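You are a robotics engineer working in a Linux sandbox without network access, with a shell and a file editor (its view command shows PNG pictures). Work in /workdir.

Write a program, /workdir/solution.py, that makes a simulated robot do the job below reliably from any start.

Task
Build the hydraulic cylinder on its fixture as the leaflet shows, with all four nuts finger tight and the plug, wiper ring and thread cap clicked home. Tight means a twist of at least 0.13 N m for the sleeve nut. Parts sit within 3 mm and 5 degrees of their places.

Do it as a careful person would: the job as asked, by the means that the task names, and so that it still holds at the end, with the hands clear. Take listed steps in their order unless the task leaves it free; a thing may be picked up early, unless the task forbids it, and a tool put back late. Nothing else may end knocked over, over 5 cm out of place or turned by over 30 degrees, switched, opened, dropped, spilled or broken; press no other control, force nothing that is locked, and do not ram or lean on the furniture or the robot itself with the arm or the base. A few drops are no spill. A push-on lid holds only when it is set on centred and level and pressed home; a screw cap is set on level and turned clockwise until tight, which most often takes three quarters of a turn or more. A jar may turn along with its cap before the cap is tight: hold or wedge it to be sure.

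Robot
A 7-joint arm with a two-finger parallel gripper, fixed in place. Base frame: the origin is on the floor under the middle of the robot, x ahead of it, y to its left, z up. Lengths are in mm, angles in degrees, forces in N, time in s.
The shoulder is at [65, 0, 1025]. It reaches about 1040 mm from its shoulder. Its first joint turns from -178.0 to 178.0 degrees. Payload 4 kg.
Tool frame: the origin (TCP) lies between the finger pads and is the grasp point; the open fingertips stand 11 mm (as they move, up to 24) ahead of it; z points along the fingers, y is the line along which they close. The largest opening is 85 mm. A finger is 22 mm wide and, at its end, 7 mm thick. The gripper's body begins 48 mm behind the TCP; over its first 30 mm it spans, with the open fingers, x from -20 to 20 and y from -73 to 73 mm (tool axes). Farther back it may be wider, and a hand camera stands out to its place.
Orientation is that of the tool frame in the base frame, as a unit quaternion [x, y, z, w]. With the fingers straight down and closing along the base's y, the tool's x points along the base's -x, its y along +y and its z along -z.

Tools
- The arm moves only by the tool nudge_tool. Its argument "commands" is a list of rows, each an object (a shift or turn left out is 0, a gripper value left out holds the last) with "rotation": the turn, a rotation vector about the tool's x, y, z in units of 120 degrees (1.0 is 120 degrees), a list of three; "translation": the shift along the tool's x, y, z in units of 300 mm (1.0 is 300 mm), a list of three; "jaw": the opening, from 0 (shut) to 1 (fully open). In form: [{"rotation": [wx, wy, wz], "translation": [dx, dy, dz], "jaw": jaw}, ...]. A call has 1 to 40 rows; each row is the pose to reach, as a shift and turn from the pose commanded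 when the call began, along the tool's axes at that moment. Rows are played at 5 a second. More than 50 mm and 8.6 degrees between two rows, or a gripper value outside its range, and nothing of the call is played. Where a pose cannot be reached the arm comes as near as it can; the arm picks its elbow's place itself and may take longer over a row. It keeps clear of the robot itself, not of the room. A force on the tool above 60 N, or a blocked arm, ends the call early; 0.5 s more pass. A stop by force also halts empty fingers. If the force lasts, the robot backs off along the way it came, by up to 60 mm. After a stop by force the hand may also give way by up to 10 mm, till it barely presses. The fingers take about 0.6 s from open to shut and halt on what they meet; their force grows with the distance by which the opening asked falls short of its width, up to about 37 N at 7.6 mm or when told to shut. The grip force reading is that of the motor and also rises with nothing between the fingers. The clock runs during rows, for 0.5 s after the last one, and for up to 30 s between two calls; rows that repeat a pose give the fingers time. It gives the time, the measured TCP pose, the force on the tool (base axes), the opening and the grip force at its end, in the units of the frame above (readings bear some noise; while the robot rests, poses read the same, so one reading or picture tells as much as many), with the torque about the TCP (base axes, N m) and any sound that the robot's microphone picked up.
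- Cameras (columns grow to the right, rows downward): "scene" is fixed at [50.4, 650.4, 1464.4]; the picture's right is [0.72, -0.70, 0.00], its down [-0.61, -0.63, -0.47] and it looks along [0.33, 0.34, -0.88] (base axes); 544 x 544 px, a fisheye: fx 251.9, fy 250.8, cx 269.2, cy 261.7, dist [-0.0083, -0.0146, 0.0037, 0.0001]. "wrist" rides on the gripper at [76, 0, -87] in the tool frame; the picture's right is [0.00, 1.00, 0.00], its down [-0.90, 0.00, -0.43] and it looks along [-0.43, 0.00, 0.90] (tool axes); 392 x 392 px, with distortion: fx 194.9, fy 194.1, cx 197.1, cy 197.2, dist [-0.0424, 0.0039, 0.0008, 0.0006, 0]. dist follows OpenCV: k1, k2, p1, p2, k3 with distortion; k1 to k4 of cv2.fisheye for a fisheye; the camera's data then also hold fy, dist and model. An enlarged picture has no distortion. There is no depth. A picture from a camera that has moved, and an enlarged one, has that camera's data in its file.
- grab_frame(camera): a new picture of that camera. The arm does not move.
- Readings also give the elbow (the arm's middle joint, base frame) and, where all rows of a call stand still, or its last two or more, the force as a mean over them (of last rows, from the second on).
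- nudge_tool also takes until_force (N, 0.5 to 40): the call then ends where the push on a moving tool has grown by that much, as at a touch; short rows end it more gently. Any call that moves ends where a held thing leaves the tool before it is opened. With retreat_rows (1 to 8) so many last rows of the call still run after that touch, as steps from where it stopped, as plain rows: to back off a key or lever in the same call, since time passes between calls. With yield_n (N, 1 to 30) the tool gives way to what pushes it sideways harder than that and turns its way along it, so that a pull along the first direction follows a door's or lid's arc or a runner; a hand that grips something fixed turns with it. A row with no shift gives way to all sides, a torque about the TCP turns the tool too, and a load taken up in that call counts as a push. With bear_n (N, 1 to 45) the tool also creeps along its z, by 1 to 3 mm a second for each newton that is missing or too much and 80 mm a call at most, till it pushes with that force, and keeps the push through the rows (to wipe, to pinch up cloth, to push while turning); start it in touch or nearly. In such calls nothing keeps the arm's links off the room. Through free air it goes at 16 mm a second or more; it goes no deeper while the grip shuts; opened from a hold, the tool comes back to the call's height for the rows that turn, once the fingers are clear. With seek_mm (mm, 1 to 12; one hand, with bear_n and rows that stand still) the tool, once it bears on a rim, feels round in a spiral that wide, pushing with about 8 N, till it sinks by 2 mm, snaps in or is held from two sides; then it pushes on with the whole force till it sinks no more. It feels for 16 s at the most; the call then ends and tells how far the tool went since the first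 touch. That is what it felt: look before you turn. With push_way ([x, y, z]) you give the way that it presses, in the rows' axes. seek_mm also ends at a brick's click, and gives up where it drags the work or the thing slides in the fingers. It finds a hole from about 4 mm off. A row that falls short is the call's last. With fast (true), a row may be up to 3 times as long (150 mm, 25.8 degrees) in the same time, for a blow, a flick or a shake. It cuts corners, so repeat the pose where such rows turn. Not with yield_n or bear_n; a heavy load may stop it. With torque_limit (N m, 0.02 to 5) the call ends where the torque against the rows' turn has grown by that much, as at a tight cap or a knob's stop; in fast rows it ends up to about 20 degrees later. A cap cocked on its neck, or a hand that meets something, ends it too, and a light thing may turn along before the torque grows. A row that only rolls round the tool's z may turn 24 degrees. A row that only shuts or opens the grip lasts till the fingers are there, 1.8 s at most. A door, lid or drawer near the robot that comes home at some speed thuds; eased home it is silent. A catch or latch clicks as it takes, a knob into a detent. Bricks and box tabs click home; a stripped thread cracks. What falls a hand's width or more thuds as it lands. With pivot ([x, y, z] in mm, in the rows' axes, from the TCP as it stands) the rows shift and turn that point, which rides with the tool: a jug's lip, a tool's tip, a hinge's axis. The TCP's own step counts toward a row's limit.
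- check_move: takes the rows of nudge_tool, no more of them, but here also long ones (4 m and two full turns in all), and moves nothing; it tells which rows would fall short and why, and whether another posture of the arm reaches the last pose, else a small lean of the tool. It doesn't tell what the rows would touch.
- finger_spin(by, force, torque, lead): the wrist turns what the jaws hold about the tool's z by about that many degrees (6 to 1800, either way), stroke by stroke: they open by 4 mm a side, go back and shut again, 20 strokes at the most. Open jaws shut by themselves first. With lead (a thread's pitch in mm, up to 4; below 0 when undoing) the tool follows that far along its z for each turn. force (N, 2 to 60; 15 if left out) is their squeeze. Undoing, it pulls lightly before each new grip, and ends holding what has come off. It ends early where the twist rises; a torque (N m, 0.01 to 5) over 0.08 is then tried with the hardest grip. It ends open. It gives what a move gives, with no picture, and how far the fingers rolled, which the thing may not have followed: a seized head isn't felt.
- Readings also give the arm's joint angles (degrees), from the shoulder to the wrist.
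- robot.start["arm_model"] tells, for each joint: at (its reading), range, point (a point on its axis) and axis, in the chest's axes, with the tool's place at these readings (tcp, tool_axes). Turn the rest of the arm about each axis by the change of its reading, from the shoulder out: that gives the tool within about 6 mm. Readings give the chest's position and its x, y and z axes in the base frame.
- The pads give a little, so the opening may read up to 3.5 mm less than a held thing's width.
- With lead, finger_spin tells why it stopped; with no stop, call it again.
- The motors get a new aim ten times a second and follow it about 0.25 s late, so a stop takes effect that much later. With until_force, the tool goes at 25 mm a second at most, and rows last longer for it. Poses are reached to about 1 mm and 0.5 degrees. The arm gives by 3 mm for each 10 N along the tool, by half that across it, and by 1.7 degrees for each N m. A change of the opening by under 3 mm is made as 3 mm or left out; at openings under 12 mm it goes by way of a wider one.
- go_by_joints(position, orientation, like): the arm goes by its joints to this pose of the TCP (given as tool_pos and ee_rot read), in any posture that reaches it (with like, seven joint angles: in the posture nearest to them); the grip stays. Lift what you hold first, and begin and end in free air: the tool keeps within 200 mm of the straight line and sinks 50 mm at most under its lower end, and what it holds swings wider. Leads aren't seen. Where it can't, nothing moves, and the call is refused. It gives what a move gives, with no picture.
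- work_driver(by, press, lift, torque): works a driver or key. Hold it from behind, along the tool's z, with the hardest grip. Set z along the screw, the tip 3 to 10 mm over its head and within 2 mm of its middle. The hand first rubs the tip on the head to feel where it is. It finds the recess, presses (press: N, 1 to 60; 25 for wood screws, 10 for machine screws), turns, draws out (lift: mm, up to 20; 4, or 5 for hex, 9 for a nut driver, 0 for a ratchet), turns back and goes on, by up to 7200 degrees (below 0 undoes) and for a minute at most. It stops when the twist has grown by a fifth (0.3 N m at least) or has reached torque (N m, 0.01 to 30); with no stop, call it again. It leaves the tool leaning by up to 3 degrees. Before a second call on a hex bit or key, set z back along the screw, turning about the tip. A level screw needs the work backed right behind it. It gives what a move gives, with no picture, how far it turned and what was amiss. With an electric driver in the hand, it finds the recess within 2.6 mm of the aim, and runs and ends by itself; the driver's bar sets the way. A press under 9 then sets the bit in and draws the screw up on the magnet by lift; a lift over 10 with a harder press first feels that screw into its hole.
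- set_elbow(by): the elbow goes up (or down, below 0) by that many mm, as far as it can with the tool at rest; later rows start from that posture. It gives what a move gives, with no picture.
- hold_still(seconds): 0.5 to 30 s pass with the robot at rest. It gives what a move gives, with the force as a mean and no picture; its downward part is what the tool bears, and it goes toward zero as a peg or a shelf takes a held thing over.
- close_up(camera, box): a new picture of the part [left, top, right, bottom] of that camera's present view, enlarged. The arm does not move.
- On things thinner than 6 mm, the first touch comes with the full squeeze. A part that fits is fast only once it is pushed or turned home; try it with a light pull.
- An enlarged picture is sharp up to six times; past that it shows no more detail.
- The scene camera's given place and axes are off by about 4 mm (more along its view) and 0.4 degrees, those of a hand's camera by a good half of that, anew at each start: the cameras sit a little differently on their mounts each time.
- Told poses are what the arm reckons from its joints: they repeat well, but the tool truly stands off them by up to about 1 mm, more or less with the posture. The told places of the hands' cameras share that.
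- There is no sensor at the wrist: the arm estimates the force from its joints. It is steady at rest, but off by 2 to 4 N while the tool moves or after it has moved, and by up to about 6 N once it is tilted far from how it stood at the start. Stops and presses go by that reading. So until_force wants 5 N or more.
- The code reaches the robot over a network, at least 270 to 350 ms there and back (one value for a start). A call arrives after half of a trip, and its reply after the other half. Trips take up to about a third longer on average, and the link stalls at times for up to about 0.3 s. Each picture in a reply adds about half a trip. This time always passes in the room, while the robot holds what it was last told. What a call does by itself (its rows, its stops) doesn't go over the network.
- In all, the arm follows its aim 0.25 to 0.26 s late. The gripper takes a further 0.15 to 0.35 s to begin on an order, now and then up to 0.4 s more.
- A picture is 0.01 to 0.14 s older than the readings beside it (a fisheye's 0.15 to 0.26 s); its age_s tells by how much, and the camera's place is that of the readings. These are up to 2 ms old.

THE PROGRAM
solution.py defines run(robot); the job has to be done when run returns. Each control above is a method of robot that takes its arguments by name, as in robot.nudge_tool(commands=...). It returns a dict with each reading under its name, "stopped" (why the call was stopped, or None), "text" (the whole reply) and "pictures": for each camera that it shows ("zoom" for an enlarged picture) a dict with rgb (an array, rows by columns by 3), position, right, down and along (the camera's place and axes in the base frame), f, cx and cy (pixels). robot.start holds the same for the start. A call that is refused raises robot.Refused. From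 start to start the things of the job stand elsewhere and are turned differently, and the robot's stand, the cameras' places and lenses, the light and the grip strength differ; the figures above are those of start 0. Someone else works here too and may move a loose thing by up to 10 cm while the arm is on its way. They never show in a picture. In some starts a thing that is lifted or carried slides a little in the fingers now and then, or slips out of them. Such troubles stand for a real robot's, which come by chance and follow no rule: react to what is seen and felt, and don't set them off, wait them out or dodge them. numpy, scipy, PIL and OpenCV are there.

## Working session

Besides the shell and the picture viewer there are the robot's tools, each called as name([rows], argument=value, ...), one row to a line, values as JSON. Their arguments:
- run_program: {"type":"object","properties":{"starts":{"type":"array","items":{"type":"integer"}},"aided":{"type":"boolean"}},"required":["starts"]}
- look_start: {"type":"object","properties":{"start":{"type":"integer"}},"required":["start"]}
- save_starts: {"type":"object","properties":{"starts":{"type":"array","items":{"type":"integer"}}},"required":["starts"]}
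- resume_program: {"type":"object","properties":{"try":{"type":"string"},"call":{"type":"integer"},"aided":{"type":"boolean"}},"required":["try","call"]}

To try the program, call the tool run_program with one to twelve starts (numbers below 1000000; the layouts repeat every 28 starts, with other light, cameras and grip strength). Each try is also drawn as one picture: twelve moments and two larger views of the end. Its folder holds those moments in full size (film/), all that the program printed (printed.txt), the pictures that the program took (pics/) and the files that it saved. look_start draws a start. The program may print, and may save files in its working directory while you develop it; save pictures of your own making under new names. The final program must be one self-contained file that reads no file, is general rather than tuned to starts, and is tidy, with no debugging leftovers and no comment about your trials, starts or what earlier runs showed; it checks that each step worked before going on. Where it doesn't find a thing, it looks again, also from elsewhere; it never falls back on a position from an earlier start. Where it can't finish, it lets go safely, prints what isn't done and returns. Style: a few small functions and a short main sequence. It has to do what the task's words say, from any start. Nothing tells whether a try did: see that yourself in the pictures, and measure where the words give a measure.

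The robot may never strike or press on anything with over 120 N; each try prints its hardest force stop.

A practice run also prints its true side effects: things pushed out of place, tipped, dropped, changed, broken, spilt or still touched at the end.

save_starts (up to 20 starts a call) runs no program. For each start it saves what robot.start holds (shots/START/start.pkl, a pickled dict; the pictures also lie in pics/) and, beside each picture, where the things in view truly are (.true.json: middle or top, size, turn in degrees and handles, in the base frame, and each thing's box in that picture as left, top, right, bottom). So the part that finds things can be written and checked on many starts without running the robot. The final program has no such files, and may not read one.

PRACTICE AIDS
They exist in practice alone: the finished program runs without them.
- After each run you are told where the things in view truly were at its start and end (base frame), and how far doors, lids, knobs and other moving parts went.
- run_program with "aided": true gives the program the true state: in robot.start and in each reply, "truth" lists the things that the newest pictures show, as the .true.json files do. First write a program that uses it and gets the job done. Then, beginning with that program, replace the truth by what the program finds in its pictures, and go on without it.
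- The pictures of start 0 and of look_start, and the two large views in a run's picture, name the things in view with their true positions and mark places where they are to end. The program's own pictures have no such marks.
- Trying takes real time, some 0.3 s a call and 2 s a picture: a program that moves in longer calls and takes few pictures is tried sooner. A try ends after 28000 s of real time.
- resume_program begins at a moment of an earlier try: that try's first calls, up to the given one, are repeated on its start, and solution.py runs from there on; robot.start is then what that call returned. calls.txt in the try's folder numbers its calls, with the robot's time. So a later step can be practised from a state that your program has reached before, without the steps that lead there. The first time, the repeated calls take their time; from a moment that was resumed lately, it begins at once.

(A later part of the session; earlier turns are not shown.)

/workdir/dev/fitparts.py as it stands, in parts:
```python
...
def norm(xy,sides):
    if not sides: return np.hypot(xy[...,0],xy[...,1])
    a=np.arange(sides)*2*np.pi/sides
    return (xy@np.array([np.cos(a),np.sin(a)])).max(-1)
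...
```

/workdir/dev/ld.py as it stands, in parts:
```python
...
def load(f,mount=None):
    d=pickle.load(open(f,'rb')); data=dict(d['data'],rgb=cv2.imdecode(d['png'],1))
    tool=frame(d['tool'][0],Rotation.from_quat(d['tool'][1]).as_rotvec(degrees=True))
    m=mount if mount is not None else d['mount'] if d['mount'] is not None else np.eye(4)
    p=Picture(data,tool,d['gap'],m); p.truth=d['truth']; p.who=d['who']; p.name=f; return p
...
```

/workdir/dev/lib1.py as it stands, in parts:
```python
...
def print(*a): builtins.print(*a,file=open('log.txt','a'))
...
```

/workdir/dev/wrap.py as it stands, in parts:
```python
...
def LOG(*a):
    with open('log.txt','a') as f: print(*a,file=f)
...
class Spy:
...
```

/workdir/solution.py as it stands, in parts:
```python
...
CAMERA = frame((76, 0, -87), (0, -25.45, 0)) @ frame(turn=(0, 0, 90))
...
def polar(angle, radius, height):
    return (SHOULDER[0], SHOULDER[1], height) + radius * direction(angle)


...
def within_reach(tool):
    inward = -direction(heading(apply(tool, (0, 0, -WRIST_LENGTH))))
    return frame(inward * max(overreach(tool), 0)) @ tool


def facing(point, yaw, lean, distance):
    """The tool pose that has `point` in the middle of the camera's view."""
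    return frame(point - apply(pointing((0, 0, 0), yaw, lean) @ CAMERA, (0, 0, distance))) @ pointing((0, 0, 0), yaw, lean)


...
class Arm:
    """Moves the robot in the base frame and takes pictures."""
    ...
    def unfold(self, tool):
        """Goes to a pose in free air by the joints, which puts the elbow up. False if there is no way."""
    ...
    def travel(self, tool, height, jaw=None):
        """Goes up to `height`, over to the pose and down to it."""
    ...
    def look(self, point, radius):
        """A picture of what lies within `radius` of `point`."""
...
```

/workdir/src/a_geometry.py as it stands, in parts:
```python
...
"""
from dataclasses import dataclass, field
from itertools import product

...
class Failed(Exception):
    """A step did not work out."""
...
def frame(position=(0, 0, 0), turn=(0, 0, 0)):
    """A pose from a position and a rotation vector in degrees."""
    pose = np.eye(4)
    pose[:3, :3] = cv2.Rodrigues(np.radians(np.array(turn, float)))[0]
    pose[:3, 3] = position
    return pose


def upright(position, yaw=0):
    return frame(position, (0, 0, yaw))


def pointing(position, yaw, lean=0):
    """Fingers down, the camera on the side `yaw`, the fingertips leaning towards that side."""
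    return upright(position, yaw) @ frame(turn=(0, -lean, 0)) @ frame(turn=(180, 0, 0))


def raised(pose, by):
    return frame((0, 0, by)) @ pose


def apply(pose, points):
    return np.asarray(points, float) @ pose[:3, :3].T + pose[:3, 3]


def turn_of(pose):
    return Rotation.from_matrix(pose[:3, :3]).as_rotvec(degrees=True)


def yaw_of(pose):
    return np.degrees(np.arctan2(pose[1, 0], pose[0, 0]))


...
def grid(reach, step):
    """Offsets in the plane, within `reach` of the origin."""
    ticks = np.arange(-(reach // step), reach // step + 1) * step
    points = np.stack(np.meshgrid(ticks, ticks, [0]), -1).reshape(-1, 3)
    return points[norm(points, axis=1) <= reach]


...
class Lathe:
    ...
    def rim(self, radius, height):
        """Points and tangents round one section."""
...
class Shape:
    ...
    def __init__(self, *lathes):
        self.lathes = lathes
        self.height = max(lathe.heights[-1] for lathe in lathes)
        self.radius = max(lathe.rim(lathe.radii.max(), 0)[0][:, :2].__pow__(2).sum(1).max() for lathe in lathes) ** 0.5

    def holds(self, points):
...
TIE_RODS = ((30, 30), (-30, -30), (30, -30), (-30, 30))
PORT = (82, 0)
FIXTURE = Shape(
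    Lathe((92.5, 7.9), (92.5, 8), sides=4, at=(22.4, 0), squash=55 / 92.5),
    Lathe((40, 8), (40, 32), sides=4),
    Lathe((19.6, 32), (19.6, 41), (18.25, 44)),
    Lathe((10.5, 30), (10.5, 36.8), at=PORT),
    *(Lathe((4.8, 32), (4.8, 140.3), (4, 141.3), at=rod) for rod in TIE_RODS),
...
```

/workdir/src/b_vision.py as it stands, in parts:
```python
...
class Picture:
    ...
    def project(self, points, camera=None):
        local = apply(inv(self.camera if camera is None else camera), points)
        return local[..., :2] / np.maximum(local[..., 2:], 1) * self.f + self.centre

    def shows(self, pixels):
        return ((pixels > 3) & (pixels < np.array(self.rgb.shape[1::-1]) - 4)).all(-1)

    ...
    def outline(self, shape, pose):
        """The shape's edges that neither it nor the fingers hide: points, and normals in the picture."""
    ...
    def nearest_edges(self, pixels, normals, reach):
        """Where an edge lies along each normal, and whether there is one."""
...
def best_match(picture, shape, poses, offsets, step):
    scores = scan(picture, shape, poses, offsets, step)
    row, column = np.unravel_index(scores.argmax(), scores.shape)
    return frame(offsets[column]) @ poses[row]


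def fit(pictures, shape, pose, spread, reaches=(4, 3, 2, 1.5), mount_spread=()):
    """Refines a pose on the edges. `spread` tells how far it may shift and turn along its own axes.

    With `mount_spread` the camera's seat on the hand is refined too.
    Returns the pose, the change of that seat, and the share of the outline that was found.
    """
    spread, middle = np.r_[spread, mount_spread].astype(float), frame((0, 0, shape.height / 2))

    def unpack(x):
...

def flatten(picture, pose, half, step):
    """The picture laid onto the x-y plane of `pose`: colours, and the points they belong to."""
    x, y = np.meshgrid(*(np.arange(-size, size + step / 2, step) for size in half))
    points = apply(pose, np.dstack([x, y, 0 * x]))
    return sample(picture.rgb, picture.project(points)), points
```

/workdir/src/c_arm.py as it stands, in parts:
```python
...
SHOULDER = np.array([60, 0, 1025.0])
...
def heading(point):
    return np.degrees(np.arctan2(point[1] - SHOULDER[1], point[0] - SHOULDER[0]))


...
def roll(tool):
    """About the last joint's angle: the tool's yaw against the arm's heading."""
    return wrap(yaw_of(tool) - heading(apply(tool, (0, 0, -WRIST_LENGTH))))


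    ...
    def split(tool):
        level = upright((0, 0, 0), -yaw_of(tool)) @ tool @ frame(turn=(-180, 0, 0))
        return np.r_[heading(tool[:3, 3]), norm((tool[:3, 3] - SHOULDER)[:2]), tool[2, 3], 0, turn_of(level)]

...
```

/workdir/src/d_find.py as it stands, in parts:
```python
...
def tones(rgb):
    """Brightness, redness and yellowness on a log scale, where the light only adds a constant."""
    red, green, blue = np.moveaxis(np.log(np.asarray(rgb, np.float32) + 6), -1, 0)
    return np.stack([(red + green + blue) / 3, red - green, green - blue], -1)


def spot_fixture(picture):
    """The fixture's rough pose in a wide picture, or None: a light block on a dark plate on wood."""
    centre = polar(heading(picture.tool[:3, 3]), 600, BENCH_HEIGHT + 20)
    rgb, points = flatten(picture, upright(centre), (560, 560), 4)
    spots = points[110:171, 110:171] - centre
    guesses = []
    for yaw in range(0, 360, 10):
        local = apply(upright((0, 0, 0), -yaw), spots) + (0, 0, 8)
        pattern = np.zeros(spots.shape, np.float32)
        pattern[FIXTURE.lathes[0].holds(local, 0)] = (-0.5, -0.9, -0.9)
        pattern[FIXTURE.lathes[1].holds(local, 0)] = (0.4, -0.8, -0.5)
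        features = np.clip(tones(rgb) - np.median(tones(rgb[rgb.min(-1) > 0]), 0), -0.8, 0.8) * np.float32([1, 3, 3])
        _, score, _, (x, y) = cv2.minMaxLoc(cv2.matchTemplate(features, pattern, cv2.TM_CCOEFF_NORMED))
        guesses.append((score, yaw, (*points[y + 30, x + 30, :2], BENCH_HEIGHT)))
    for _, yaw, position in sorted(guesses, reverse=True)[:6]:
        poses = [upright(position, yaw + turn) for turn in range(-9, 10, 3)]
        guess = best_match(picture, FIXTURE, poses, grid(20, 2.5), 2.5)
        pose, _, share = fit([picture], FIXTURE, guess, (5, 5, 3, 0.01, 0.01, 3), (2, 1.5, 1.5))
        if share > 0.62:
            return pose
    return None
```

View /workdir/start0/pics/000_scene.png

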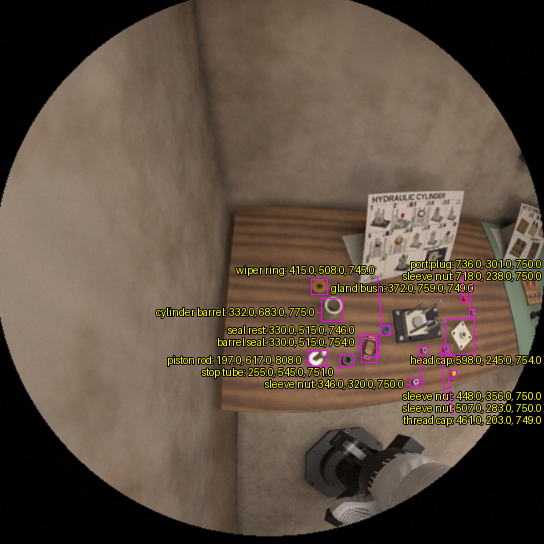

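```bash
cd /workdir; ls shots/0 shots/0/pics shots/2/pics; python3 -c "
import json
d=json.load(open('shots/2/pics/'+[f for f in __import__('os').listdir('shots/2/pics') if 'true' in f][0]))
print(json.dumps(d)[:3500])
"; cat dev/fitfix.py dev/e6.py; cat runs/009_start2/log.txt | cut -c1-260 | head -40
```

```text
shots/0:
pics
start.pkl

shots/0/pics:
000_scene.json
000_scene.png
000_scene.true.json
000_wrist.json
000_wrist.png
000_wrist.true.json

shots/2/pics:
000_scene.json
000_scene.png
000_scene.true.json
000_wrist.json
000_wrist.png
000_wrist.true.json
{"time_s": 0.0, "things": [{"name": "barrel seal", "centre": [224.0, 595.0, 754.0], "size": [49.0, 49.0, 5.0], "yaw": -41.0, "tilt": 0, "foot_top_z": [752.0, 757.0], "box": [281, 126, 307, 150]}, {"name": "cylinder barrel", "centre": [227.0, 389.0, 775.0], "size": [49.0, 49.0, 70.0], "yaw": -119.0, "tilt": 0, "foot_top_z": [740.0, 810.0], "box": [181, 126, 209, 157]}, {"name": "piston rod", "centre": [46.0, 696.0, 808.0], "size": [39.0, 39.0, 136.0], "yaw": -25.0, "tilt": 0, "foot_top_z": [740.0, 876.0], "box": [351, 18, 400, 54]}, {"name": "stop tube", "centre": [378.0, 582.0, 751.0], "size": [30.0, 30.0, 22.0], "yaw": 92.0, "tilt": 0, "foot_top_z": [740.0, 762.0], "box": [268, 195, 283, 210]}, {"name": "gland bush", "centre": [297.0, 646.0, 749.0], "size": [49.0, 49.0, 17.0], "yaw": -123.0, "tilt": 0, "foot_top_z": [740.0, 757.0], "box": [297, 161, 320, 182]}, {"name": "head cap", "centre": [448.0, 312.0, 754.0], "size": [80.0, 80.0, 28.0], "yaw": -104.0, "tilt": 0, "foot_top_z": [740.0, 768.0], "box": [148, 208, 184, 242]}, {"name": "sleeve nut", "centre": [442.0, 574.0, 750.0], "size": [17.0, 20.0, 20.0], "yaw": 48.0, "tilt": 0, "foot_top_z": [740.0, 760.0], "box": [263, 219, 270, 225]}, {"name": "sleeve nut",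 "centre": [455.0, 185.0, 750.0], "size": [17.0, 20.0, 20.0], "yaw": 172.0, "tilt": 0, "foot_top_z": [740.0, 760.0]}, {"name": "sleeve nut", "centre": [287.0, 324.0, 750.0], "size": [17.0, 20.0, 20.0], "yaw": 94.0, "tilt": 0, "foot_top_z": [740.0, 760.0], "box": [162, 161, 171, 172]}, {"name": "sleeve nut", "centre": [467.0, 483.0, 750.0], "size": [17.0, 20.0, 20.0], "yaw": -29.0, "tilt": 0, "foot_top_z": [740.0, 760.0], "box": [227, 227, 235, 238]}, {"name": "wiper ring", "centre": [518.0, 193.0, 745.0], "size": [26.0, 26.0, 10.0], "yaw": 52.0, "tilt": 0, "foot_top_z": [740.0, 750.0]}, {"name": "port plug", "centre": [520.0, 449.0, 750.0], "size": [19.0, 19.0, 21.0], "yaw": -17.0, "tilt": 0, "foot_top_z": [740.0, 761.0], "box": [214, 244, 221, 253]}, {"name": "thread cap", "centre": [529.0, 390.0, 749.0], "size": [18.0, 18.0, 19.0], "yaw": -17.0, "tilt": 0, "foot_top_z": [740.0, 759.0], "box": [193, 246, 199, 255]}, {"name": "seal rest", "centre": [224.0, 595.0, 746.0], "size": [24.0, 76.0, 12.0], "yaw": -41.0, "tilt": 0, "foot_top_z": [740.0, 752.0], "box": [275, 120, 308, 154]}]}
import sys; sys.path.insert(0,'dev')
from ef import *
D='runs/007_start2/'
V=[View(pickle.load(open(D+f'{k}{i:02d}.pkl','rb'))) for k in ('fix','tip') for i in range(11)]
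G=dict(x=317.97,y=474.45,yaw=-45.04,zs=783.6,rs=18.4,px=82.5,zp=776.4,rpo=10.5,rpi=7,a=30.1,zt=881,rt=3.9,rr=4.85,zc=771.6,hc=40.2,x0=-70.5,x1=115.5,hw=55.2,zb=748.4,h0=-0.12,h1=1.83,h2=-7.3,h3=-0.39,h4=-0.07,h5=-0.05,h6=0.1)
K=list(G)
def model(g,v):
    v.cal(np.array([g[f'h{i}'] for i in range(7)]))
    R=Rot.from_euler('z',g['yaw'],degrees=True); o=np.array([g['x'],g['y'],0]); eye=R.inv().apply(v.o-o)
    rods=[(i*g['a'],j*g['a']) for i in(-1,1) for j in(-1,1)]
    hc=g['hc']
    E=[circle([0,0,g['zs']],g['rs']),circle([g['px'],0,g['zp']],g['rpo'],24),circle([g['px'],0,g['zp']],g['rpi'],24),
       poly([(hc,hc),(-hc,hc),(-hc,-hc),(hc,-hc)],g['zc']),poly([(g['x1'],g['hw']),(g['x0'],g['hw']),(g['x0'],-g['hw']),(g['x1'],-g['hw'])],g['zb'])]
    E+=[circle([*r,g['zt']],g['rt'],20) for r in rods]+[flank(r,g['rr'],g['zc']+5,g['zt']-22,eye) for r in rods]
    P=np.vstack([e[0] for e in E]); T=np.vstack([e[1] for e in E]); lab=np.concatenate([[i]*len(e[0]) for i,e in enumerate(E)])
    vis=~hidden(P,eye,[(*r,4.3,760,g['zt']-0.5) for r in rods]+[(0,0,38,740,g['zc']-1)])
    return R.apply(P)+o,R.apply(T),vis,lab
G.update(eval(sys.argv[1])); x=np.array([G[k] for k in K],float); x0=x.copy(); sig=np.array([0.001 if k in eval(sys.argv[1]) else 5 for k in K])
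for reach in (6,5,5,3,3,2,2):
    g=dict(zip(K,x)); M=[]
    for v in V:
        P,T,vis,lab=model(g,v); q,n,ok=v.edges(P,T,reach); M.append((q,n,ok&vis))
    def f(x):
        g=dict(zip(K,x)); return np.concatenate([((v.proj(model(g,v)[0])-q)*n).sum(1)[ok] for v,(q,n,ok) in zip(V,M)])
    x,r,sd=gn(f,x,x0,sig,reach/4)
    print(reach,np.median(np.abs(r)).round(2),len(r))
g=dict(zip(K,x)); print({k:round(float(v),2) for k,v in g.items()})
print(dict(zip(K,sd.round(2).tolist()))); print([round(float(np.median(np.abs(((v.proj(model(g,v)[0])-q)*n).sum(1)[ok]))),2) for v,(q,n,ok) in zip(V,M)])
ims=[]
for i in (1,7,12,17):
    P,T,vis,lab=model(g,V[i]); ims.append(draw(V[i],P[vis],M[i][2][vis]))
Image.fromarray(np.vstack([np.hstack(ims[:2]),np.hstack(ims[2:])])).save('v/a.png')
def run(robot):
    a=Arm(robot)
    T={}
    for t in robot.start['truth']:
        T.setdefault(t['name'],t)
    T['sleeve nut']['centre']=[455,185,750]
    a.joints([350,350,1050],pointing(200))
    for n,t in T.items():
        c=np.array(t['centre']); yaw=heading(c)
        if n=='seal rest': continue
        for tag,dy,lean,d in (('low',165,-40,330),('mid',165,-10,200)):
            R=pointing(yaw+dy,lean); p=a.aim(c,R,d)
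            zmin=900 if n not in('piston rod',) else 900
            if tag=='low': zmin=895; 
            if p[2]<zmin: p=a.aim(c,R,d+(zmin-p[2])/np.cos(np.radians(lean-25.4)))
            if np.hypot(p[0]-60,p[1])<230: 
                R=pointing(yaw+100,lean); p=a.aim(c,R,380)
            if a.joints(p+[0,0,60],R):
                a.move(p,hold=1); a.zoom(c,max(t['size'])*0.65,n.replace(' ','_')+'_'+tag); a.move(p+[0,0,60])
joints t 2.8 pos [350.1, 350.7, 1049.7] err [ 0.1  0.7 -0.3] [ 0.1  0.1 -0.1] F [-1.3, -0.6, -0.2] T [-0.08, -0.15, 0.06] gap 85.1 gf 0.1 stop None j [47, 21, -4, 80, 1, 79, 148] 
joints t 8.0 pos [105.6, 393.8, 954.6] err [-0.2  0.3 -0.4] [ 0.1 -0.1 -0.2] F [-1.5, -2.2, 0.3] T [0.45, -0.11, 0.1] gap 85.1 gf 0.0 stop None j [98, 6, -6, 137, 79, 28, 66] 
move t 10.7 pos [105.7, 393.8, 895.0] err [-0.1  0.3  0. ] [ 0.1 -0.1 -0.2] F [-0.8, -0.6, -0.4] T [0.22, -0.1, 0.03] gap 85.1 gf 0.0 stop None j [73, 22, -38, 142, 104, 43, 37] 
move t 12.6 pos [106.0, 393.5, 954.9] err [ 0.2 -0.  -0.1] [ 0.   0.  -0.1] F [2.0, 1.0, -0.4] T [0.01, 0.08, -0.05] gap 85.1 gf 0.1 stop None j [68, 8, -39, 137, 81, 33, 64] 
joints t 18.4 pos [191.1, 537.9, 960.1] err [ 0.3 -0.5  0.1] [ 0.1 -0.1 -0.1] F [-0.7, -2.0, -1.8] T [0.4, -0.27, -0.14] gap 85.1 gf 0.0 stop None j [76, 31, -4, 82, 6, 58, 158] 
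move t 19.9 pos [190.9, 538.6, 900.0] err [0.1 0.2 0. ] [ 0.1 -0.1 -0.1] F [-1.7, 0.5, 0.6] T [-0.03, -0.26, 0.03] gap 85.1 gf 0.1 stop None j [75, 34, -4, 88, 8, 49, 156] 
move t 21.7 pos [190.4, 538.1, 960.2] err [-0.4 -0.3  0.2] [ 0.1 -0.1 -0.1] F [-1.1, -0.5, -1.7] T [0.09, -0.21, -0.19] gap 85.1 gf 0.0 stop None j [76, 30, -4, 83, 6, 58, 158] 
no ik [110.83445116 241.56074479 954.99834477] 39.32288453687903 [ 41. -27. -54. 142.  11.  30. 127.]
joints t 24.2 pos [195.7, 349.2, 960.1] err [0.1 0.  0.1] [-0.   0.   0.1] F [0.4, 0.1, -0.7] T [0.05, -0.01, 0.1] gap 85.1 gf 0.1 stop None j [70, 9, -2, 115, 5, 47, 157] 
move t 25.6 pos [195.1, 349.0, 900.0] err [-0.5 -0.2  0. ] [ 0.  -0.1  0. ] F [-1.4, 0.2, -1.8] T [0.1, -0.24, 0.08] gap 85.1 gf 0.0 stop None j [72, 14, 1, 122, 6, 34, 156] 
move t 27.6 pos [195.7, 349.4, 960.5] err [0.1 0.2 0.5] [ 0.  -0.1  0. ] F [-1.7, 0.1, -3.1] T [0.07, -0.31, -0.19] gap 85.1 gf 0.2 stop None j [70, 9, -1, 115, 5, 47, 158] 
refused it found no way there; nothing moved
joints t 31.8 pos [39.0, 670.0, 960.1] err [-0.5  0.4  0.1] [-0.1 -0.2  0.2] F [-0.6, 0.1, 0.4] T [0.14, -0.23, 0.01] gap 85.1 gf 0.1 stop None j [92, 47, -4, 51, 6, 72, 161] 
move t 33.2 pos [39.5, 669.7, 900.6] err [0.  0.1 0.6] [-0.1 -0.   0.2] F [-0.3, -0.5, -1.4] T [0.03, -0.11, -0.12] gap 85.1 gf 0.1 stop None j [92, 49, -3, 58, 6, 63, 161] 
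move t 34.9 pos [40.0, 668.9, 960.6] err [ 0.5 -0.7  0.6] [-0.1 -0.   0.1] F [1.3, 1.3, -2.4] T [-0.01, 0.17, -0.08] gap 85.1 gf 0.0 stop None j [92, 47, -4, 52, 6, 72, 161] 
joints t 40.5 pos [212.4, 408.2, 955.3] err [ 0.2 -0.   0.4] [-0.1  0.  -0.1] F [-1.0, -2.0, -0.7] T [0.3, -0.07, 0.13] gap 85.1 gf 0.0 stop None j [85, 10, -1, 132, 78, 25, 70] 
move t 43.2 pos [211.9, 408.4, 894.8] err [-0.3  0.2 -0.1] [-0.1  0.  -0.1] F [-2.1, 2.2, -0.2] T [-0.2, -0.24, -0.2] gap 85.1 gf 0.1 stop None j [60, 24, -34, 136, 104, 40, 42] 
move t 45.0 pos [212.1, 408.4, 955.3] err [-0.1  0.2  0.4] [-0.1  0.  -0.1] F [0.3, -0.4, 0.3] T [0.12, 0.1, 0.01] gap 85.1 gf 0.1 stop None j [57, 13, -35, 131, 82, 33, 67] 
joints t 50.8 pos [331.0, 533.3, 959.3] err [-0.2  0.3 -0.7] [-0.3  0.  -0. ] F [-0.5, -1.6, -1.2] T [0.14, -0.25, -0.07] gap 85.1 gf 0.1 stop None j [63, 36, -2, 72, 5, 62, 159] 
move t 52.2 pos [330.7, 532.3, 899.2] err [-0.5 -0.7 -0.8] [-0.1 -0.  -0. ] F [0.4, -0.3, -2.5] T [0.09, 0.04, 0.08] gap 85.1 gf 0.1 stop None j [63, 40, -3, 78, 6, 53, 158] 
move t 53.9 pos [330.5, 532.9, 960.2] err [-0.7 -0.1  0.2] [-0.  0. -0.] F [-0.1, 1.3, -0.8] T [-0.14, -0.1, -0.1] gap 85.1 gf 0.1 stop None j [63, 36, -3, 72, 6, 62, 159] 
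joints t 63.0 pos [156.4, 445.8, 954.5] err [ 0.2 -0.3 -0.4] [-0.2  0.1 -0.2] F [0.2, 1.5, -0.9] T [0.1, -0.08, -0.01] gap 85.1 gf 0.0 stop None j [94, 12, 1, 129, 76, 24, 74] 
move t 65.5 pos [156.1, 446.0, 894.9] err [-0.1 -0.1 -0. ] [-0.3  0.1 -0.2] F [-0.8, 1.3, -1.2] T [0.05, -0.25, 0.01] gap 85.1 gf 0.2 stop None j [73, 24, -26, 133, 103, 36, 45] 
move t 67.4 pos [155.7, 445.7, 955.1] err [-0.5 -0.4  0.2] [-0.1  0.1 -0.1] F [-0.2, 0.8, -0.9] T [0.1, -0.13, -0.08] gap 85.1 gf 0.0 stop None j [69, 14, -29, 128, 81, 32, 70] 
joints t 73.0 pos [257.5, 589.8, 960.1] err [0.3 0.4 0.1] [-0.1 -0.4 -0.3] F [1.2, -2.1, -0.6] T [0.32, -0.16, 0.08] gap 85.1 gf 0.1 stop None j [71, 40, -3, 66, 6, 65, 159] 
move t 74.4 pos [257.2, 589.2, 900.0] err [ 0.  -0.2  0. ] [-0.1 -0.4 -0.3] F [-0.5, -0.5, 0.6] T [0.01, -0.01, 0.06] gap 85.1 gf 0.1 stop None j [71, 43, -4, 72, 8, 56, 157] 
move t 76.2 pos [256.8, 588.9, 959.4] err [-0.4 -0.5 -0.6] [-0.1 -0.4 -0.3] F [0.1, -0.9, -0.8] T [0.13, -0.01, 0.05] gap 85.1 gf 0.1 stop None j [71, 40, -3, 66, 6, 65, 159] 
no ik [234.26931382 217.71755343 954.95085764] 26.05268870805233 [  6. -20. -63. 142.  26.  25. 110.]
joints t 79.0 pos [388.1, 285.5, 960.1] err [ 0.2 -0.   0.1] [0.3 0.1 0.1] F [0.0, -1.3, 0.1] T [0.15, 0.09, 0.03] gap 85.1 gf 0.0 stop None j [43, 16, 0, 106, 4, 49, 159] 
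move t 80.4 pos [387.5, 285.0, 899.8] err [-0.4 -0.5 -0.2] [0.2 0.2 0.1] F [-0.9, -1.0, -0.9] T [0.25, -0.27, 0.03] gap 85.1 gf 0.2 stop None j [43, 21, 0, 111, 5, 38, 157] 
move t 82.4 pos [387.7, 285.3, 960.4] err [-0.2 -0.2  0.4] [0.2 0.1 0.1] F [-1.7, 2.0, -0.6] T [-0.26, -0.32, -0.15] gap 85.1 gf 0.1 stop None j [42, 16, -2, 106, 5, 49, 158] 
joints t 89.2 pos [321.6, 374.2, 950.2] err [-0.2 -0.3  0.2] [-0.2 -0.1  0.1] F [-2.8, 0.3, -1.4] T [-0.19, -0.41, 0.05] gap 85.1 gf 0.1 stop None j [75, 42, 1, 77, 29, 89, 43] 
move t 90.7 pos [321.7, 374.4, 890.1] err [-0.1 -0.1  0.1] [-0.  -0.2  0.1] F [-1.6, -1.2, 0.2] T [0.03, -0.18, 0.08] gap 85.1 gf 0.0 stop None j [75, 46, 1, 80, 30, 82, 39] 
move t 92.4 pos [321.7, 374.7, 950.3] err [-0.1  0.2  0.3] [0.1 0.  0. ] F [-1.1, 2.0, -1.2] T [-0.54, -0.23, -0.25] gap 85.1 gf 0.1 stop None j [75, 42, 0, 77, 30, 89, 43] 
joints t 99.1 pos [387.4, 172.9, 960.6] err [-0.2 -0.1  0.6] [0.1 0.1 0.2] F [-1.1, 1.5, -1.3] T [-0.21, -0.12, -0.15] gap 85.1 gf 0.1 stop None j [28, 8, -3, 116, 5, 47, 156] 
move t 100.5 pos [387.7, 173.1, 900.0] err [0.1 0.1 0. ] [0.  0.2 0.2] F [-1.1, -0.2, -3.0] T [-0.04, -0.21, 0.0] gap 85.1 gf 0.0 stop None j [28, 14, -3, 122, 7, 35, 154] 
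move t 102.4 pos [387.6, 173.0, 960.4] err [0.  0.  0.4] [0.1 0.1 0.2] F [-2.6, -1.9, -3.2] T [0.28, -0.54, -0.13] gap 85.1 gf 0.0 stop None j [27, 8, -4, 116, 6, 47, 156] 
no ik [267.10079504 158.40607827 954.93050602] 29.528480540870305 [ -3. -22. -61. 142.  24.  29. 108.]
joints t 103.9 pos [446.8, 183.4, 959.7] err [ 0.2  0.2 -0.3] [-0.   0.2  0.1] F [-3.4, -0.9, -1.5] T [-0.03, -0.47, 0.03] gap 85.1 gf 0.0 stop None j [25, 16, -4, 106, 6, 49, 157] 
move t 105.3 pos [446.4, 183.1, 899.9] err [-0.2 -0.1 -0.1] [0.1 0.1 0.2] F [-1.1, -1.0, -1.5] T [0.07, -0.17, 0.08] gap 85.1 gf 0.1 stop None j [27, 20, -1, 112, 6, 38, 156] 
```

```bash
cd /workdir; ls runs/007_start2 runs/007_start2/pics runs/009_start2 | tr '\n' ' '; cat dev/e4.py; cat dev/mont.py; python3 - <<'E'
import pickle,numpy as np
from PIL import Image
import sys; sys.path.insert(0,'dev')
d=pickle.load(open('runs/007_start2/fix01.pkl','rb')); print(type(d), d.keys() if hasattr(d,'keys') else '')
E
```

```text
runs/007_start2: calls.txt film film.png fix00.pkl fix01.pkl fix02.pkl fix03.pkl fix04.pkl fix05.pkl fix06.pkl fix07.pkl fix08.pkl fix09.pkl fix10.pkl fixscene.pkl jaw00.pkl jaw17.pkl jaw49.pkl jaw85.pkl jawz00.pkl jawz17.pkl jawz49.pkl jawz85.pkl pics printed.txt read00.pk read01.pk read02.pk read03.pk read04.pk read05.pk read06.pk read07.pk read08.pk read09.pk read10.pk solution.py tip00.pkl tip01.pkl tip02.pkl tip03.pkl tip04.pkl tip05.pkl tip06.pkl tip07.pkl tip08.pkl tip09.pkl tip10.pkl  runs/007_start2/pics: 000_scene.json 000_scene.png 000_wrist.json 000_wrist.png 004_zoom.json 004_zoom.png 005_zoom.json 005_zoom.png 008_zoom.json 008_zoom.png 009_zoom.json 009_zoom.png 012_zoom.json 012_zoom.png 013_zoom.json 013_zoom.png 016_zoom.json 016_zoom.png 017_zoom.json 017_zoom.png 020_zoom.json 020_zoom.png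 021_zoom.json 021_zoom.png 024_zoom.json 024_zoom.png 025_zoom.json 025_zoom.png 028_zoom.json 028_zoom.png 029_zoom.json 029_zoom.png 032_zoom.json 032_zoom.png 033_zoom.json 033_zoom.png 036_zoom.json 036_zoom.png 037_zoom.json 037_zoom.png 039_zoom.json 039_zoom.png 040_zoom.json 040_zoom.png 044_zoom.json 044_zoom.png 045_zoom.json 045_zoom.png 049_wrist.json 049_wrist.png 050_zoom.json 050_zoom.png 052_wrist.json 052_wrist.png 053_zoom.json 053_zoom.png 056_wrist.json 056_wrist.png 057_zoom.json 057_zoom.png 059_wrist.json 059_wrist.png 060_zoom.json 060_zoom.png 061_zoom.json 061_zoom.png  runs/009_start2: barrel_seal_low.pkl barrel_seal_mid.pkl calls.txt cylinder_barrel_mid.pkl film film.png gland_bush_low.pkl gland_bush_mid.pkl head_cap_mid.pkl log.txt pics piston_rod_mid.pkl port_plug_low.pkl port_plug_mid.pkl printed.txt sleeve_nut_low.pkl sleeve_nut_mid.pkl solution.py stop_tube_low.pkl stop_tube_mid.pkl thread_cap_low.pkl thread_cap_mid.pkl wiper_ring_mid.pkl def run(robot):
    a=Arm(robot)
    c=np.array([345,468,800.]); h=heading(c)
    a.joints([350,350,1050],pointing(45))
    k=0
    for dy,lean,d in ((0,25.4,260),(0,0,230),(90,0,230),(-90,0,230),(160,0,230),(-160,0,230),(90,-30,300),(-90,-30,300),(150,-30,300),(45,0,230),(-45,0,230)):
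        R=pointing(h+dy,lean); p=a.aim(c,R,d)
        if p[2]<915: p=a.aim(c,R,d+(915-p[2])/np.cos(np.radians(lean-25.4)))
        if a.joints(p,R):
            a.zoom(c,105,f'fix{k:02d}'); a.zoom(c+[0,0,75],50,f'tip{k:02d}'); pickle.dump(a.last,open(f'read{k:02d}.pk','wb'))
        k+=1
    a.joints([350,350,1050],pointing(45))
    for g in (85,49,17,0):
        a.move(a.p,jaw=g,hold=5)
        o=robot.grab_frame(camera='wrist'); pickle.dump(o['pictures']['wrist'],open(f'jaw{g:02d}.pkl','wb'))
        a.zoom(a.p,55,f'jawz{g:02d}')
    a.scene(c,90,'fixscene')
import sys,pickle,numpy as np,cv2,glob
from PIL import Image
def mont(files,out,cols=3,size=None,rot=False,labels=True):
    ims=[]
    for f in files:
        im=pickle.load(open(f,'rb'))['rgb'] if f.endswith('pkl') else np.array(Image.open(f).convert('RGB'))
        im=np.ascontiguousarray(im[::-1,::-1] if rot else im)
        if size: im=cv2.resize(im,(size,size),interpolation=cv2.INTER_CUBIC if size>im.shape[0] else cv2.INTER_AREA)
        if labels: cv2.putText(im,f.split('/')[-1][:-4],(3,14),0,0.5,(255,255,0),1)
        ims.append(im)
    while len(ims)%cols: ims.append(np.zeros_like(ims[0]))
    Image.fromarray(np.vstack([np.hstack(ims[i:i+cols]) for i in range(0,len(ims),cols)])).save(out)
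if __name__=='__main__':
    mont(sys.argv[5:],sys.argv[1],int(sys.argv[2]),int(sys.argv[3]),sys.argv[4]=='r')
<class 'dict'> dict_keys(['position', 'right', 'down', 'along', 'f', 'cx', 'cy', 'age_s', 'rgb'])
```

```bash
cd /workdir; python3 dev/mont.py v/a.png 3 400 n runs/007_start2/fix0{0,1,2,6,8}.pkl runs/007_start2/jaw49.pkl
```

```text
(no output)
```

View /workdir/v/a.png

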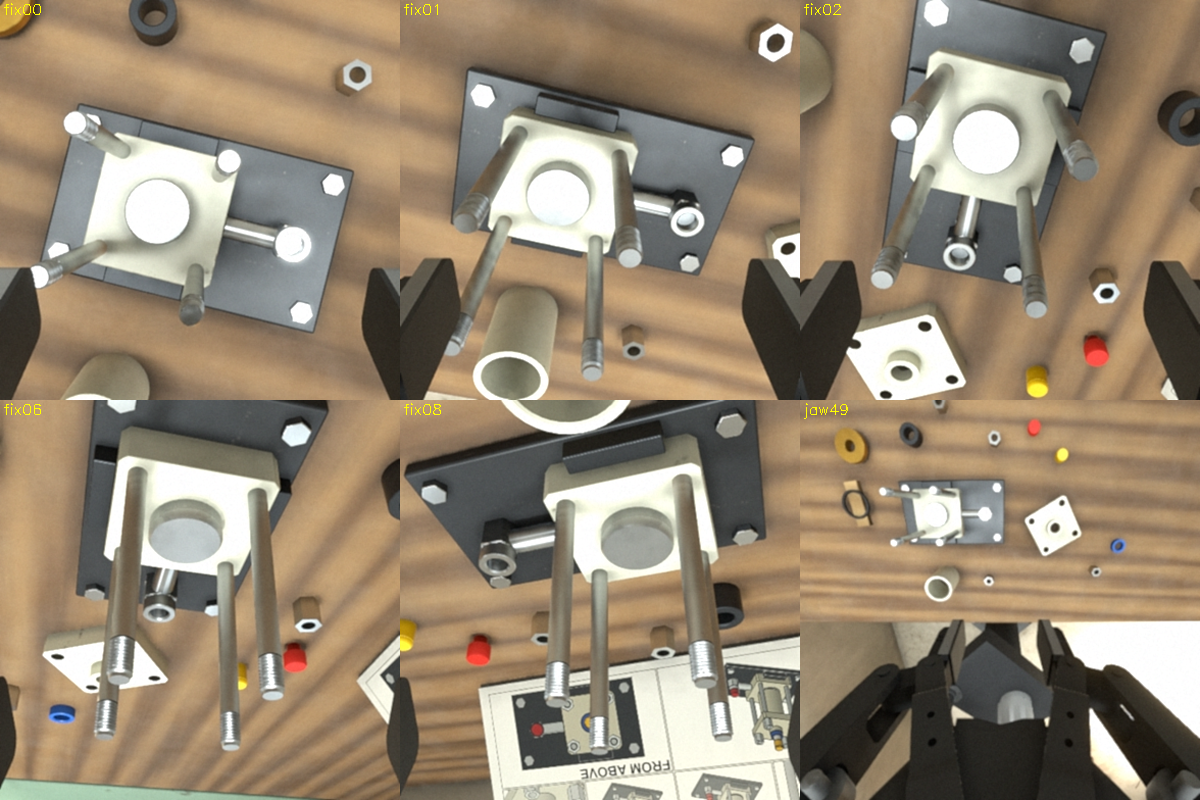

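```bash
cd /workdir; python3 - <<'E'
exec(open('dev/ld.py').read())
import json
for s in range(28):
    d=pickle.load(open(f'shots/{s}/start.pkl','rb'))
    T=json.load(open(f'shots/{s}/pics/000_scene.true.json'))['things']
    p=np.array(d['tool_pos']); tool=frame(p,Rotation.from_quat(d['ee_rot']).as_rotvec(degrees=True))
    c=np.array([t['centre'] for t in T]); h=[heading(x) for x in c]; r=norm((c-SHOULDER)[:,:2],axis=1)
    print(s,'h%.0f r%.0f z%.0f roll%.0f'%(heading(p),norm((p-SHOULDER)[:2]),p[2],roll(tool)),np.round(d['joint angles']).astype(int).tolist(),len(T),'parts h %.0f..%.0f r %.0f..%.0f'%(min(h),max(h),r.min(),r.max()),'far:',[t['name'].split()[-1] for t,x in zip(T,r) if x>705])
print(d['arm_model']['range'])
E
```

```text
0 h90 r456 z1060 roll90 [92, 20, 4, 79, -1, 81, 91] 14 parts h 20..77 r 429..821 far: ['barrel', 'bush', 'plug']
1 h-4 r400 z1125 roll-176 [50, 32, 95, 80, -32, 100, -141] 12 parts h 20..80 r 437..793 far: ['bush', 'cap', 'nut', 'ring']
2 h66 r432 z1079 roll114 [63, 17, -3, 81, 1, 83, 114] 14 parts h 23..91 r 396..696 far: []
3 h21 r404 z1108 roll159 [-16, 19, -53, 80, 15, 88, 144] 13 parts h 21..85 r 448..800 far: ['barrel', 'tube', 'bush', 'cap', 'nut', 'nut', 'ring', 'plug']
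4 h30 r494 z1063 roll150 [15, 28, -25, 70, 12, 85, 141] 13 parts h 6..89 r 450..792 far: ['barrel', 'rod', 'cap', 'ring', 'plug']
5 h51 r419 z1078 roll129 [51, 15, 1, 83, 0, 82, 130] 14 parts h 13..75 r 404..845 far: ['barrel', 'cap']
6 h30 r405 z1118 roll149 [14, 14, -22, 78, 5, 89, 145] 13 parts h 20..89 r 366..708 far: ['nut']
7 h79 r360 z1118 roll101 [78, 6, -1, 86, 0, 87, 101] 14 parts h 9..76 r 442..795 far: ['bush', 'nut', 'nut']
8 h-13 r318 z1151 roll-168 [62, 26, 113, 88, -24, 101, -132] 13 parts h -8..53 r 376..759 far: ['rod', 'bush']
9 h45 r408 z1071 roll135 [46, 14, 0, 86, 0, 80, 135] 13 parts h 17..90 r 358..724 far: ['bush']
10 h109 r391 z1061 roll71 [76, 16, -43, 90, 11, 79, 60] 14 parts h 24..98 r 352..795 far: ['rod', 'bush']
11 h-0 r400 z1055 roll-180 [54, 36, 94, 92, -36, 91, -140] 12 parts h 9..66 r 397..721 far: ['rod', 'nut']
12 h17 r318 z1148 roll164 [118, -20, 75, 89, 20, 96, 139] 12 parts h 19..89 r 408..716 far: ['bush']
13 h69 r435 z1059 roll111 [67, 18, -3, 83, 1, 80, 110] 12 parts h 16..75 r 398..836 far: ['barrel', 'bush']
14 h78 r358 z1121 roll102 [77, 6, -1, 86, 0, 88, 102] 14 parts h 14..82 r 496..871 far: ['barrel', 'rod', 'tube', 'bush', 'plug']
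15 h89 r421 z1111 roll91 [92, 15, 4, 77, -1, 88, 92] 12 parts h 26..84 r 436..731 far: ['barrel']
16 h79 r360 z1138 roll101 [78, 6, 0, 83, 0, 91, 101] 14 parts h 27..86 r 423..742 far: ['barrel', 'cap']
17 h89 r370 z1088 roll91 [88, 8, -1, 90, 0, 82, 91] 14 parts h 16..96 r 348..707 far: ['bush', 'ring']
18 h24 r403 z1108 roll156 [-2, 15, -34, 80, 8, 87, 148] 14 parts h 8..82 r 364..812 far: ['nut']
19 h100 r382 z1134 roll80 [99, 9, -2, 80, 0, 90, 80] 13 parts h 15..82 r 363..698 far: []
20 h8 r401 z1093 roll172 [-37, 24, -67, 83, 22, 88, 151] 12 parts h 6..81 r 460..715 far: ['bush']
21 h48 r413 z1128 roll132 [48, 14, 0, 76, 0, 91, 132] 12 parts h 0..63 r 309..827 far: ['seal', 'rod', 'bush']
22 h81 r448 z1050 roll99 [81, 20, 0, 82, 0, 79, 99] 12 parts h 14..67 r 502..829 far: ['rod', 'bush', 'cap', 'nut']
23 h70 r351 z1111 roll110 [70, 5, 0, 89, 0, 86, 110] 14 parts h 29..86 r 455..799 far: ['barrel', 'rod', 'tube', 'bush']
24 h13 r402 z1084 roll167 [-34, 27, -73, 84, 26, 88, 142] 13 parts h -2..52 r 340..777 far: ['rod', 'bush']
25 h19 r319 z1150 roll161 [-52, 14, -88, 85, 14, 94, 144] 13 parts h -3..69 r 307..778 far: ['barrel', 'rod', 'bush']
26 h89 r454 z1063 roll91 [88, 20, -1, 79, 0, 81, 91] 14 parts h 23..93 r 330..782 far: ['barrel', 'rod']
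27 h-23 r384 z1108 roll-157 [-1, 10, 27, 85, -4, 86, -152] 13 parts h -13..50 r 437..774 far: ['barrel', 'rod', 'bush', 'ring']
[[-175.0, 175.0], [-126.0, 126.0], [-175.0, 175.0], [2.0, 145.0], [-175.0, 175.0], [-117.0, 117.0], [-175.0, 175.0]]
```

```bash
cd /workdir; python3 - <<'E'
import re
s=open('src/a_geometry.py').read()
s=s.replace("from dataclasses import dataclass, field\n","")
s=s.replace("""        self.radius = max(lathe.rim(lathe.radii.max(), 0)[0][:, :2].__pow__(2).sum(1).max() for lathe in lathes) ** 0.5
""","""        self.radius = max(norm(lathe.rim(lathe.radii.max(), 0)[0], axis=1).max() for lathe in lathes)
""")
open('src/a_geometry.py','w').write(s)
s=open('src/b_vision.py').read()
a=s.index('def fit('); b=s.index('def flatten')
s=s[:a]+'''def fit(pictures, shape, pose, spread, reaches=(4, 3, 2, 1.5)):
    """Refines a pose on the edges. `spread` tells how far it may shift and turn along its own axes.

    Returns the pose and the share of the outline that was found.
    """
    spread, middle = np.array(spread, float), frame((0, 0, shape.height / 2))

    def moved(x):
        return pose @ middle @ frame(x[:3], x[3:]) @ inv(middle)

    def misses(x):
        return np.concatenate([((picture.project(apply(moved(x), points)) - edges) * normals).sum(1)
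                               for picture, points, edges, normals in matches])

    x, share = np.zeros(6), 0
    for reach in reaches:
        matches, total = [], 0
        for picture in pictures:
            points, normals = picture.outline(shape, moved(x))
            if len(points):
                pixels = picture.project(apply(moved(x), points))
                edges, found = picture.nearest_edges(pixels, normals, reach)
                matches.append((picture, points[found], edges[found], normals[found]))
                total += max(picture.shows(pixels).sum(), len(points) / 2)
        if not total:
            break
        for _ in range(3):
            miss = misses(x)
            slopes = np.array([misses(x + step) - miss for step in np.eye(6) * 1e-3]) * 1e3
            weighted = slopes / (reach ** 2 / 4 + 4 * miss ** 2)
            x = x - np.linalg.solve(weighted @ slopes.T + np.diag(spread ** -2), weighted @ miss + x / spread ** 2)
        share = (abs(misses(x)) < 1).sum() / total
    return moved(x), share


'''+s[b:]
open('src/b_vision.py','w').write(s)
s=open('src/d_find.py').read()
s=s.replace("""        features = np.clip(tones(rgb) - np.median(tones(rgb[rgb.min(-1) > 0]), 0), -0.8, 0.8) * np.float32([1, 3, 3])
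""","").replace("""    guesses = []
""","""    features = np.clip(tones(rgb) - np.median(tones(rgb[rgb.min(-1) > 0]), 0), -0.8, 0.8) * np.float32([1, 3, 3])
    guesses = []
""").replace("pose, _, share","pose, share")
s+='''

def search_fixture(arm):
    for angle in (40, 75, 5, 110, -30):
        view = pointing(polar(angle, 460, 1130), angle, 10)
        if not arm.unfold(view):
            arm.travel(view, 1100)
        pose = spot_fixture(arm.look(apply(arm.tool @ CAMERA, (0, 0, 500)), 600))
        if pose is not None:
            return pose
    raise Failed("the fixture was not found")


def seat_camera(pictures, fixture):
    """The fixture's pose and the camera's seat on the hand that together explain the pictures best."""
    marks = np.array([(*rod, z) for rod in TIE_RODS for z in (32, 141)] + [(*PORT, 37), (0, 0, 44)])
    guesses = [raised(fixture, z) @ upright((0, 0, 0), yaw) for z in (-9, -6, -3, 0, 3, 6, 9) for yaw in (-2, 0, 2)]
    seen = []
    for picture in pictures:
        guess = best_match(picture, FIXTURE, guesses, grid(16, 1.5), 1.5)
        pose, share = fit([picture], FIXTURE, guess, (3, 3, 3, 0.5, 0.5, 2))
        if share > 0.5:
            seen.append((picture, picture.project(apply(pose, marks))))
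    if len(seen) < 3:
        raise Failed("the fixture could not be measured")

    def misses(x):
        points, seat = apply(fixture @ upright(x[:3], x[3]), marks), frame(x[4:7], x[7:])
        return np.concatenate([(picture.project(points, picture.told @ seat) - pixels).ravel() for picture, pixels in seen]
                              + [x[4:7] / 4, x[7:] / 0.4])

    x = least_squares(misses, np.zeros(10), loss="soft_l1", x_scale="jac").x
    LOG('calib',len(seen),x.round(2),[round(float(np.sqrt((m**2).mean())),2) for m in misses(x)[:-6].reshape(len(seen),-1)])
    return fixture @ upright(x[:3], x[3]), frame(x[4:7], x[7:])


def locate_fixture(arm):
    """Finds the fixture, and from views all round it learns how the camera sits on the hand."""
    fixture = search_fixture(arm)
    middle, ahead = apply(fixture, (10, 0, 65)), heading(fixture[:3, 3])
    pictures = []
    for turn, lean, distance in ((0, 28, 240), (-145, 0, 220), (-75, 0, 220), (0, 0, 220), (75, 0, 220), (145, 0, 220)):
        arm.travel(within_reach(facing(middle, ahead + turn, lean, distance)), 0)
        pictures.append(arm.look(middle, 100))
    for _ in range(2):
        fixture, arm.mount = seat_camera(pictures, fixture)
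        for picture in pictures:
            picture.camera = picture.told @ arm.mount
    return fixture
'''
open('src/d_find.py','w').write(s)
E
cat > dev/e8.py <<'E'
def _run(robot):
    arm=Arm(robot)
    f=locate_fixture(arm)
    print('fix',f[:3,3].round(2),round(yaw_of(f),2),'r',round(norm((f[:3,3]-SHOULDER)[:2])),'mount',arm.mount[:3,3].round(2),turn_of(arm.mount).round(2))
def run(robot): _run(Spy(robot))
E
python3 - <<'E'
exec(open('/workdir/dev/ld.py').read())
m=np.array([400,400,805.])
for turn, lean, distance in ((0, 28, 240), (-145, 0, 220), (0, 0, 220)):
    t=facing(m,50+turn,lean,distance); print(t[:3,3].round(), (t@CAMERA)[:3,3].round())
E
cat src/*.py dev/wrap.py dev/e8.py > solution.py
```

```text
[376. 372. 932.] [ 393.  392. 1045.]
[398. 382. 917.] [ 392.  306. 1004.]
[412. 414. 917.] [ 461.  472. 1004.]
```

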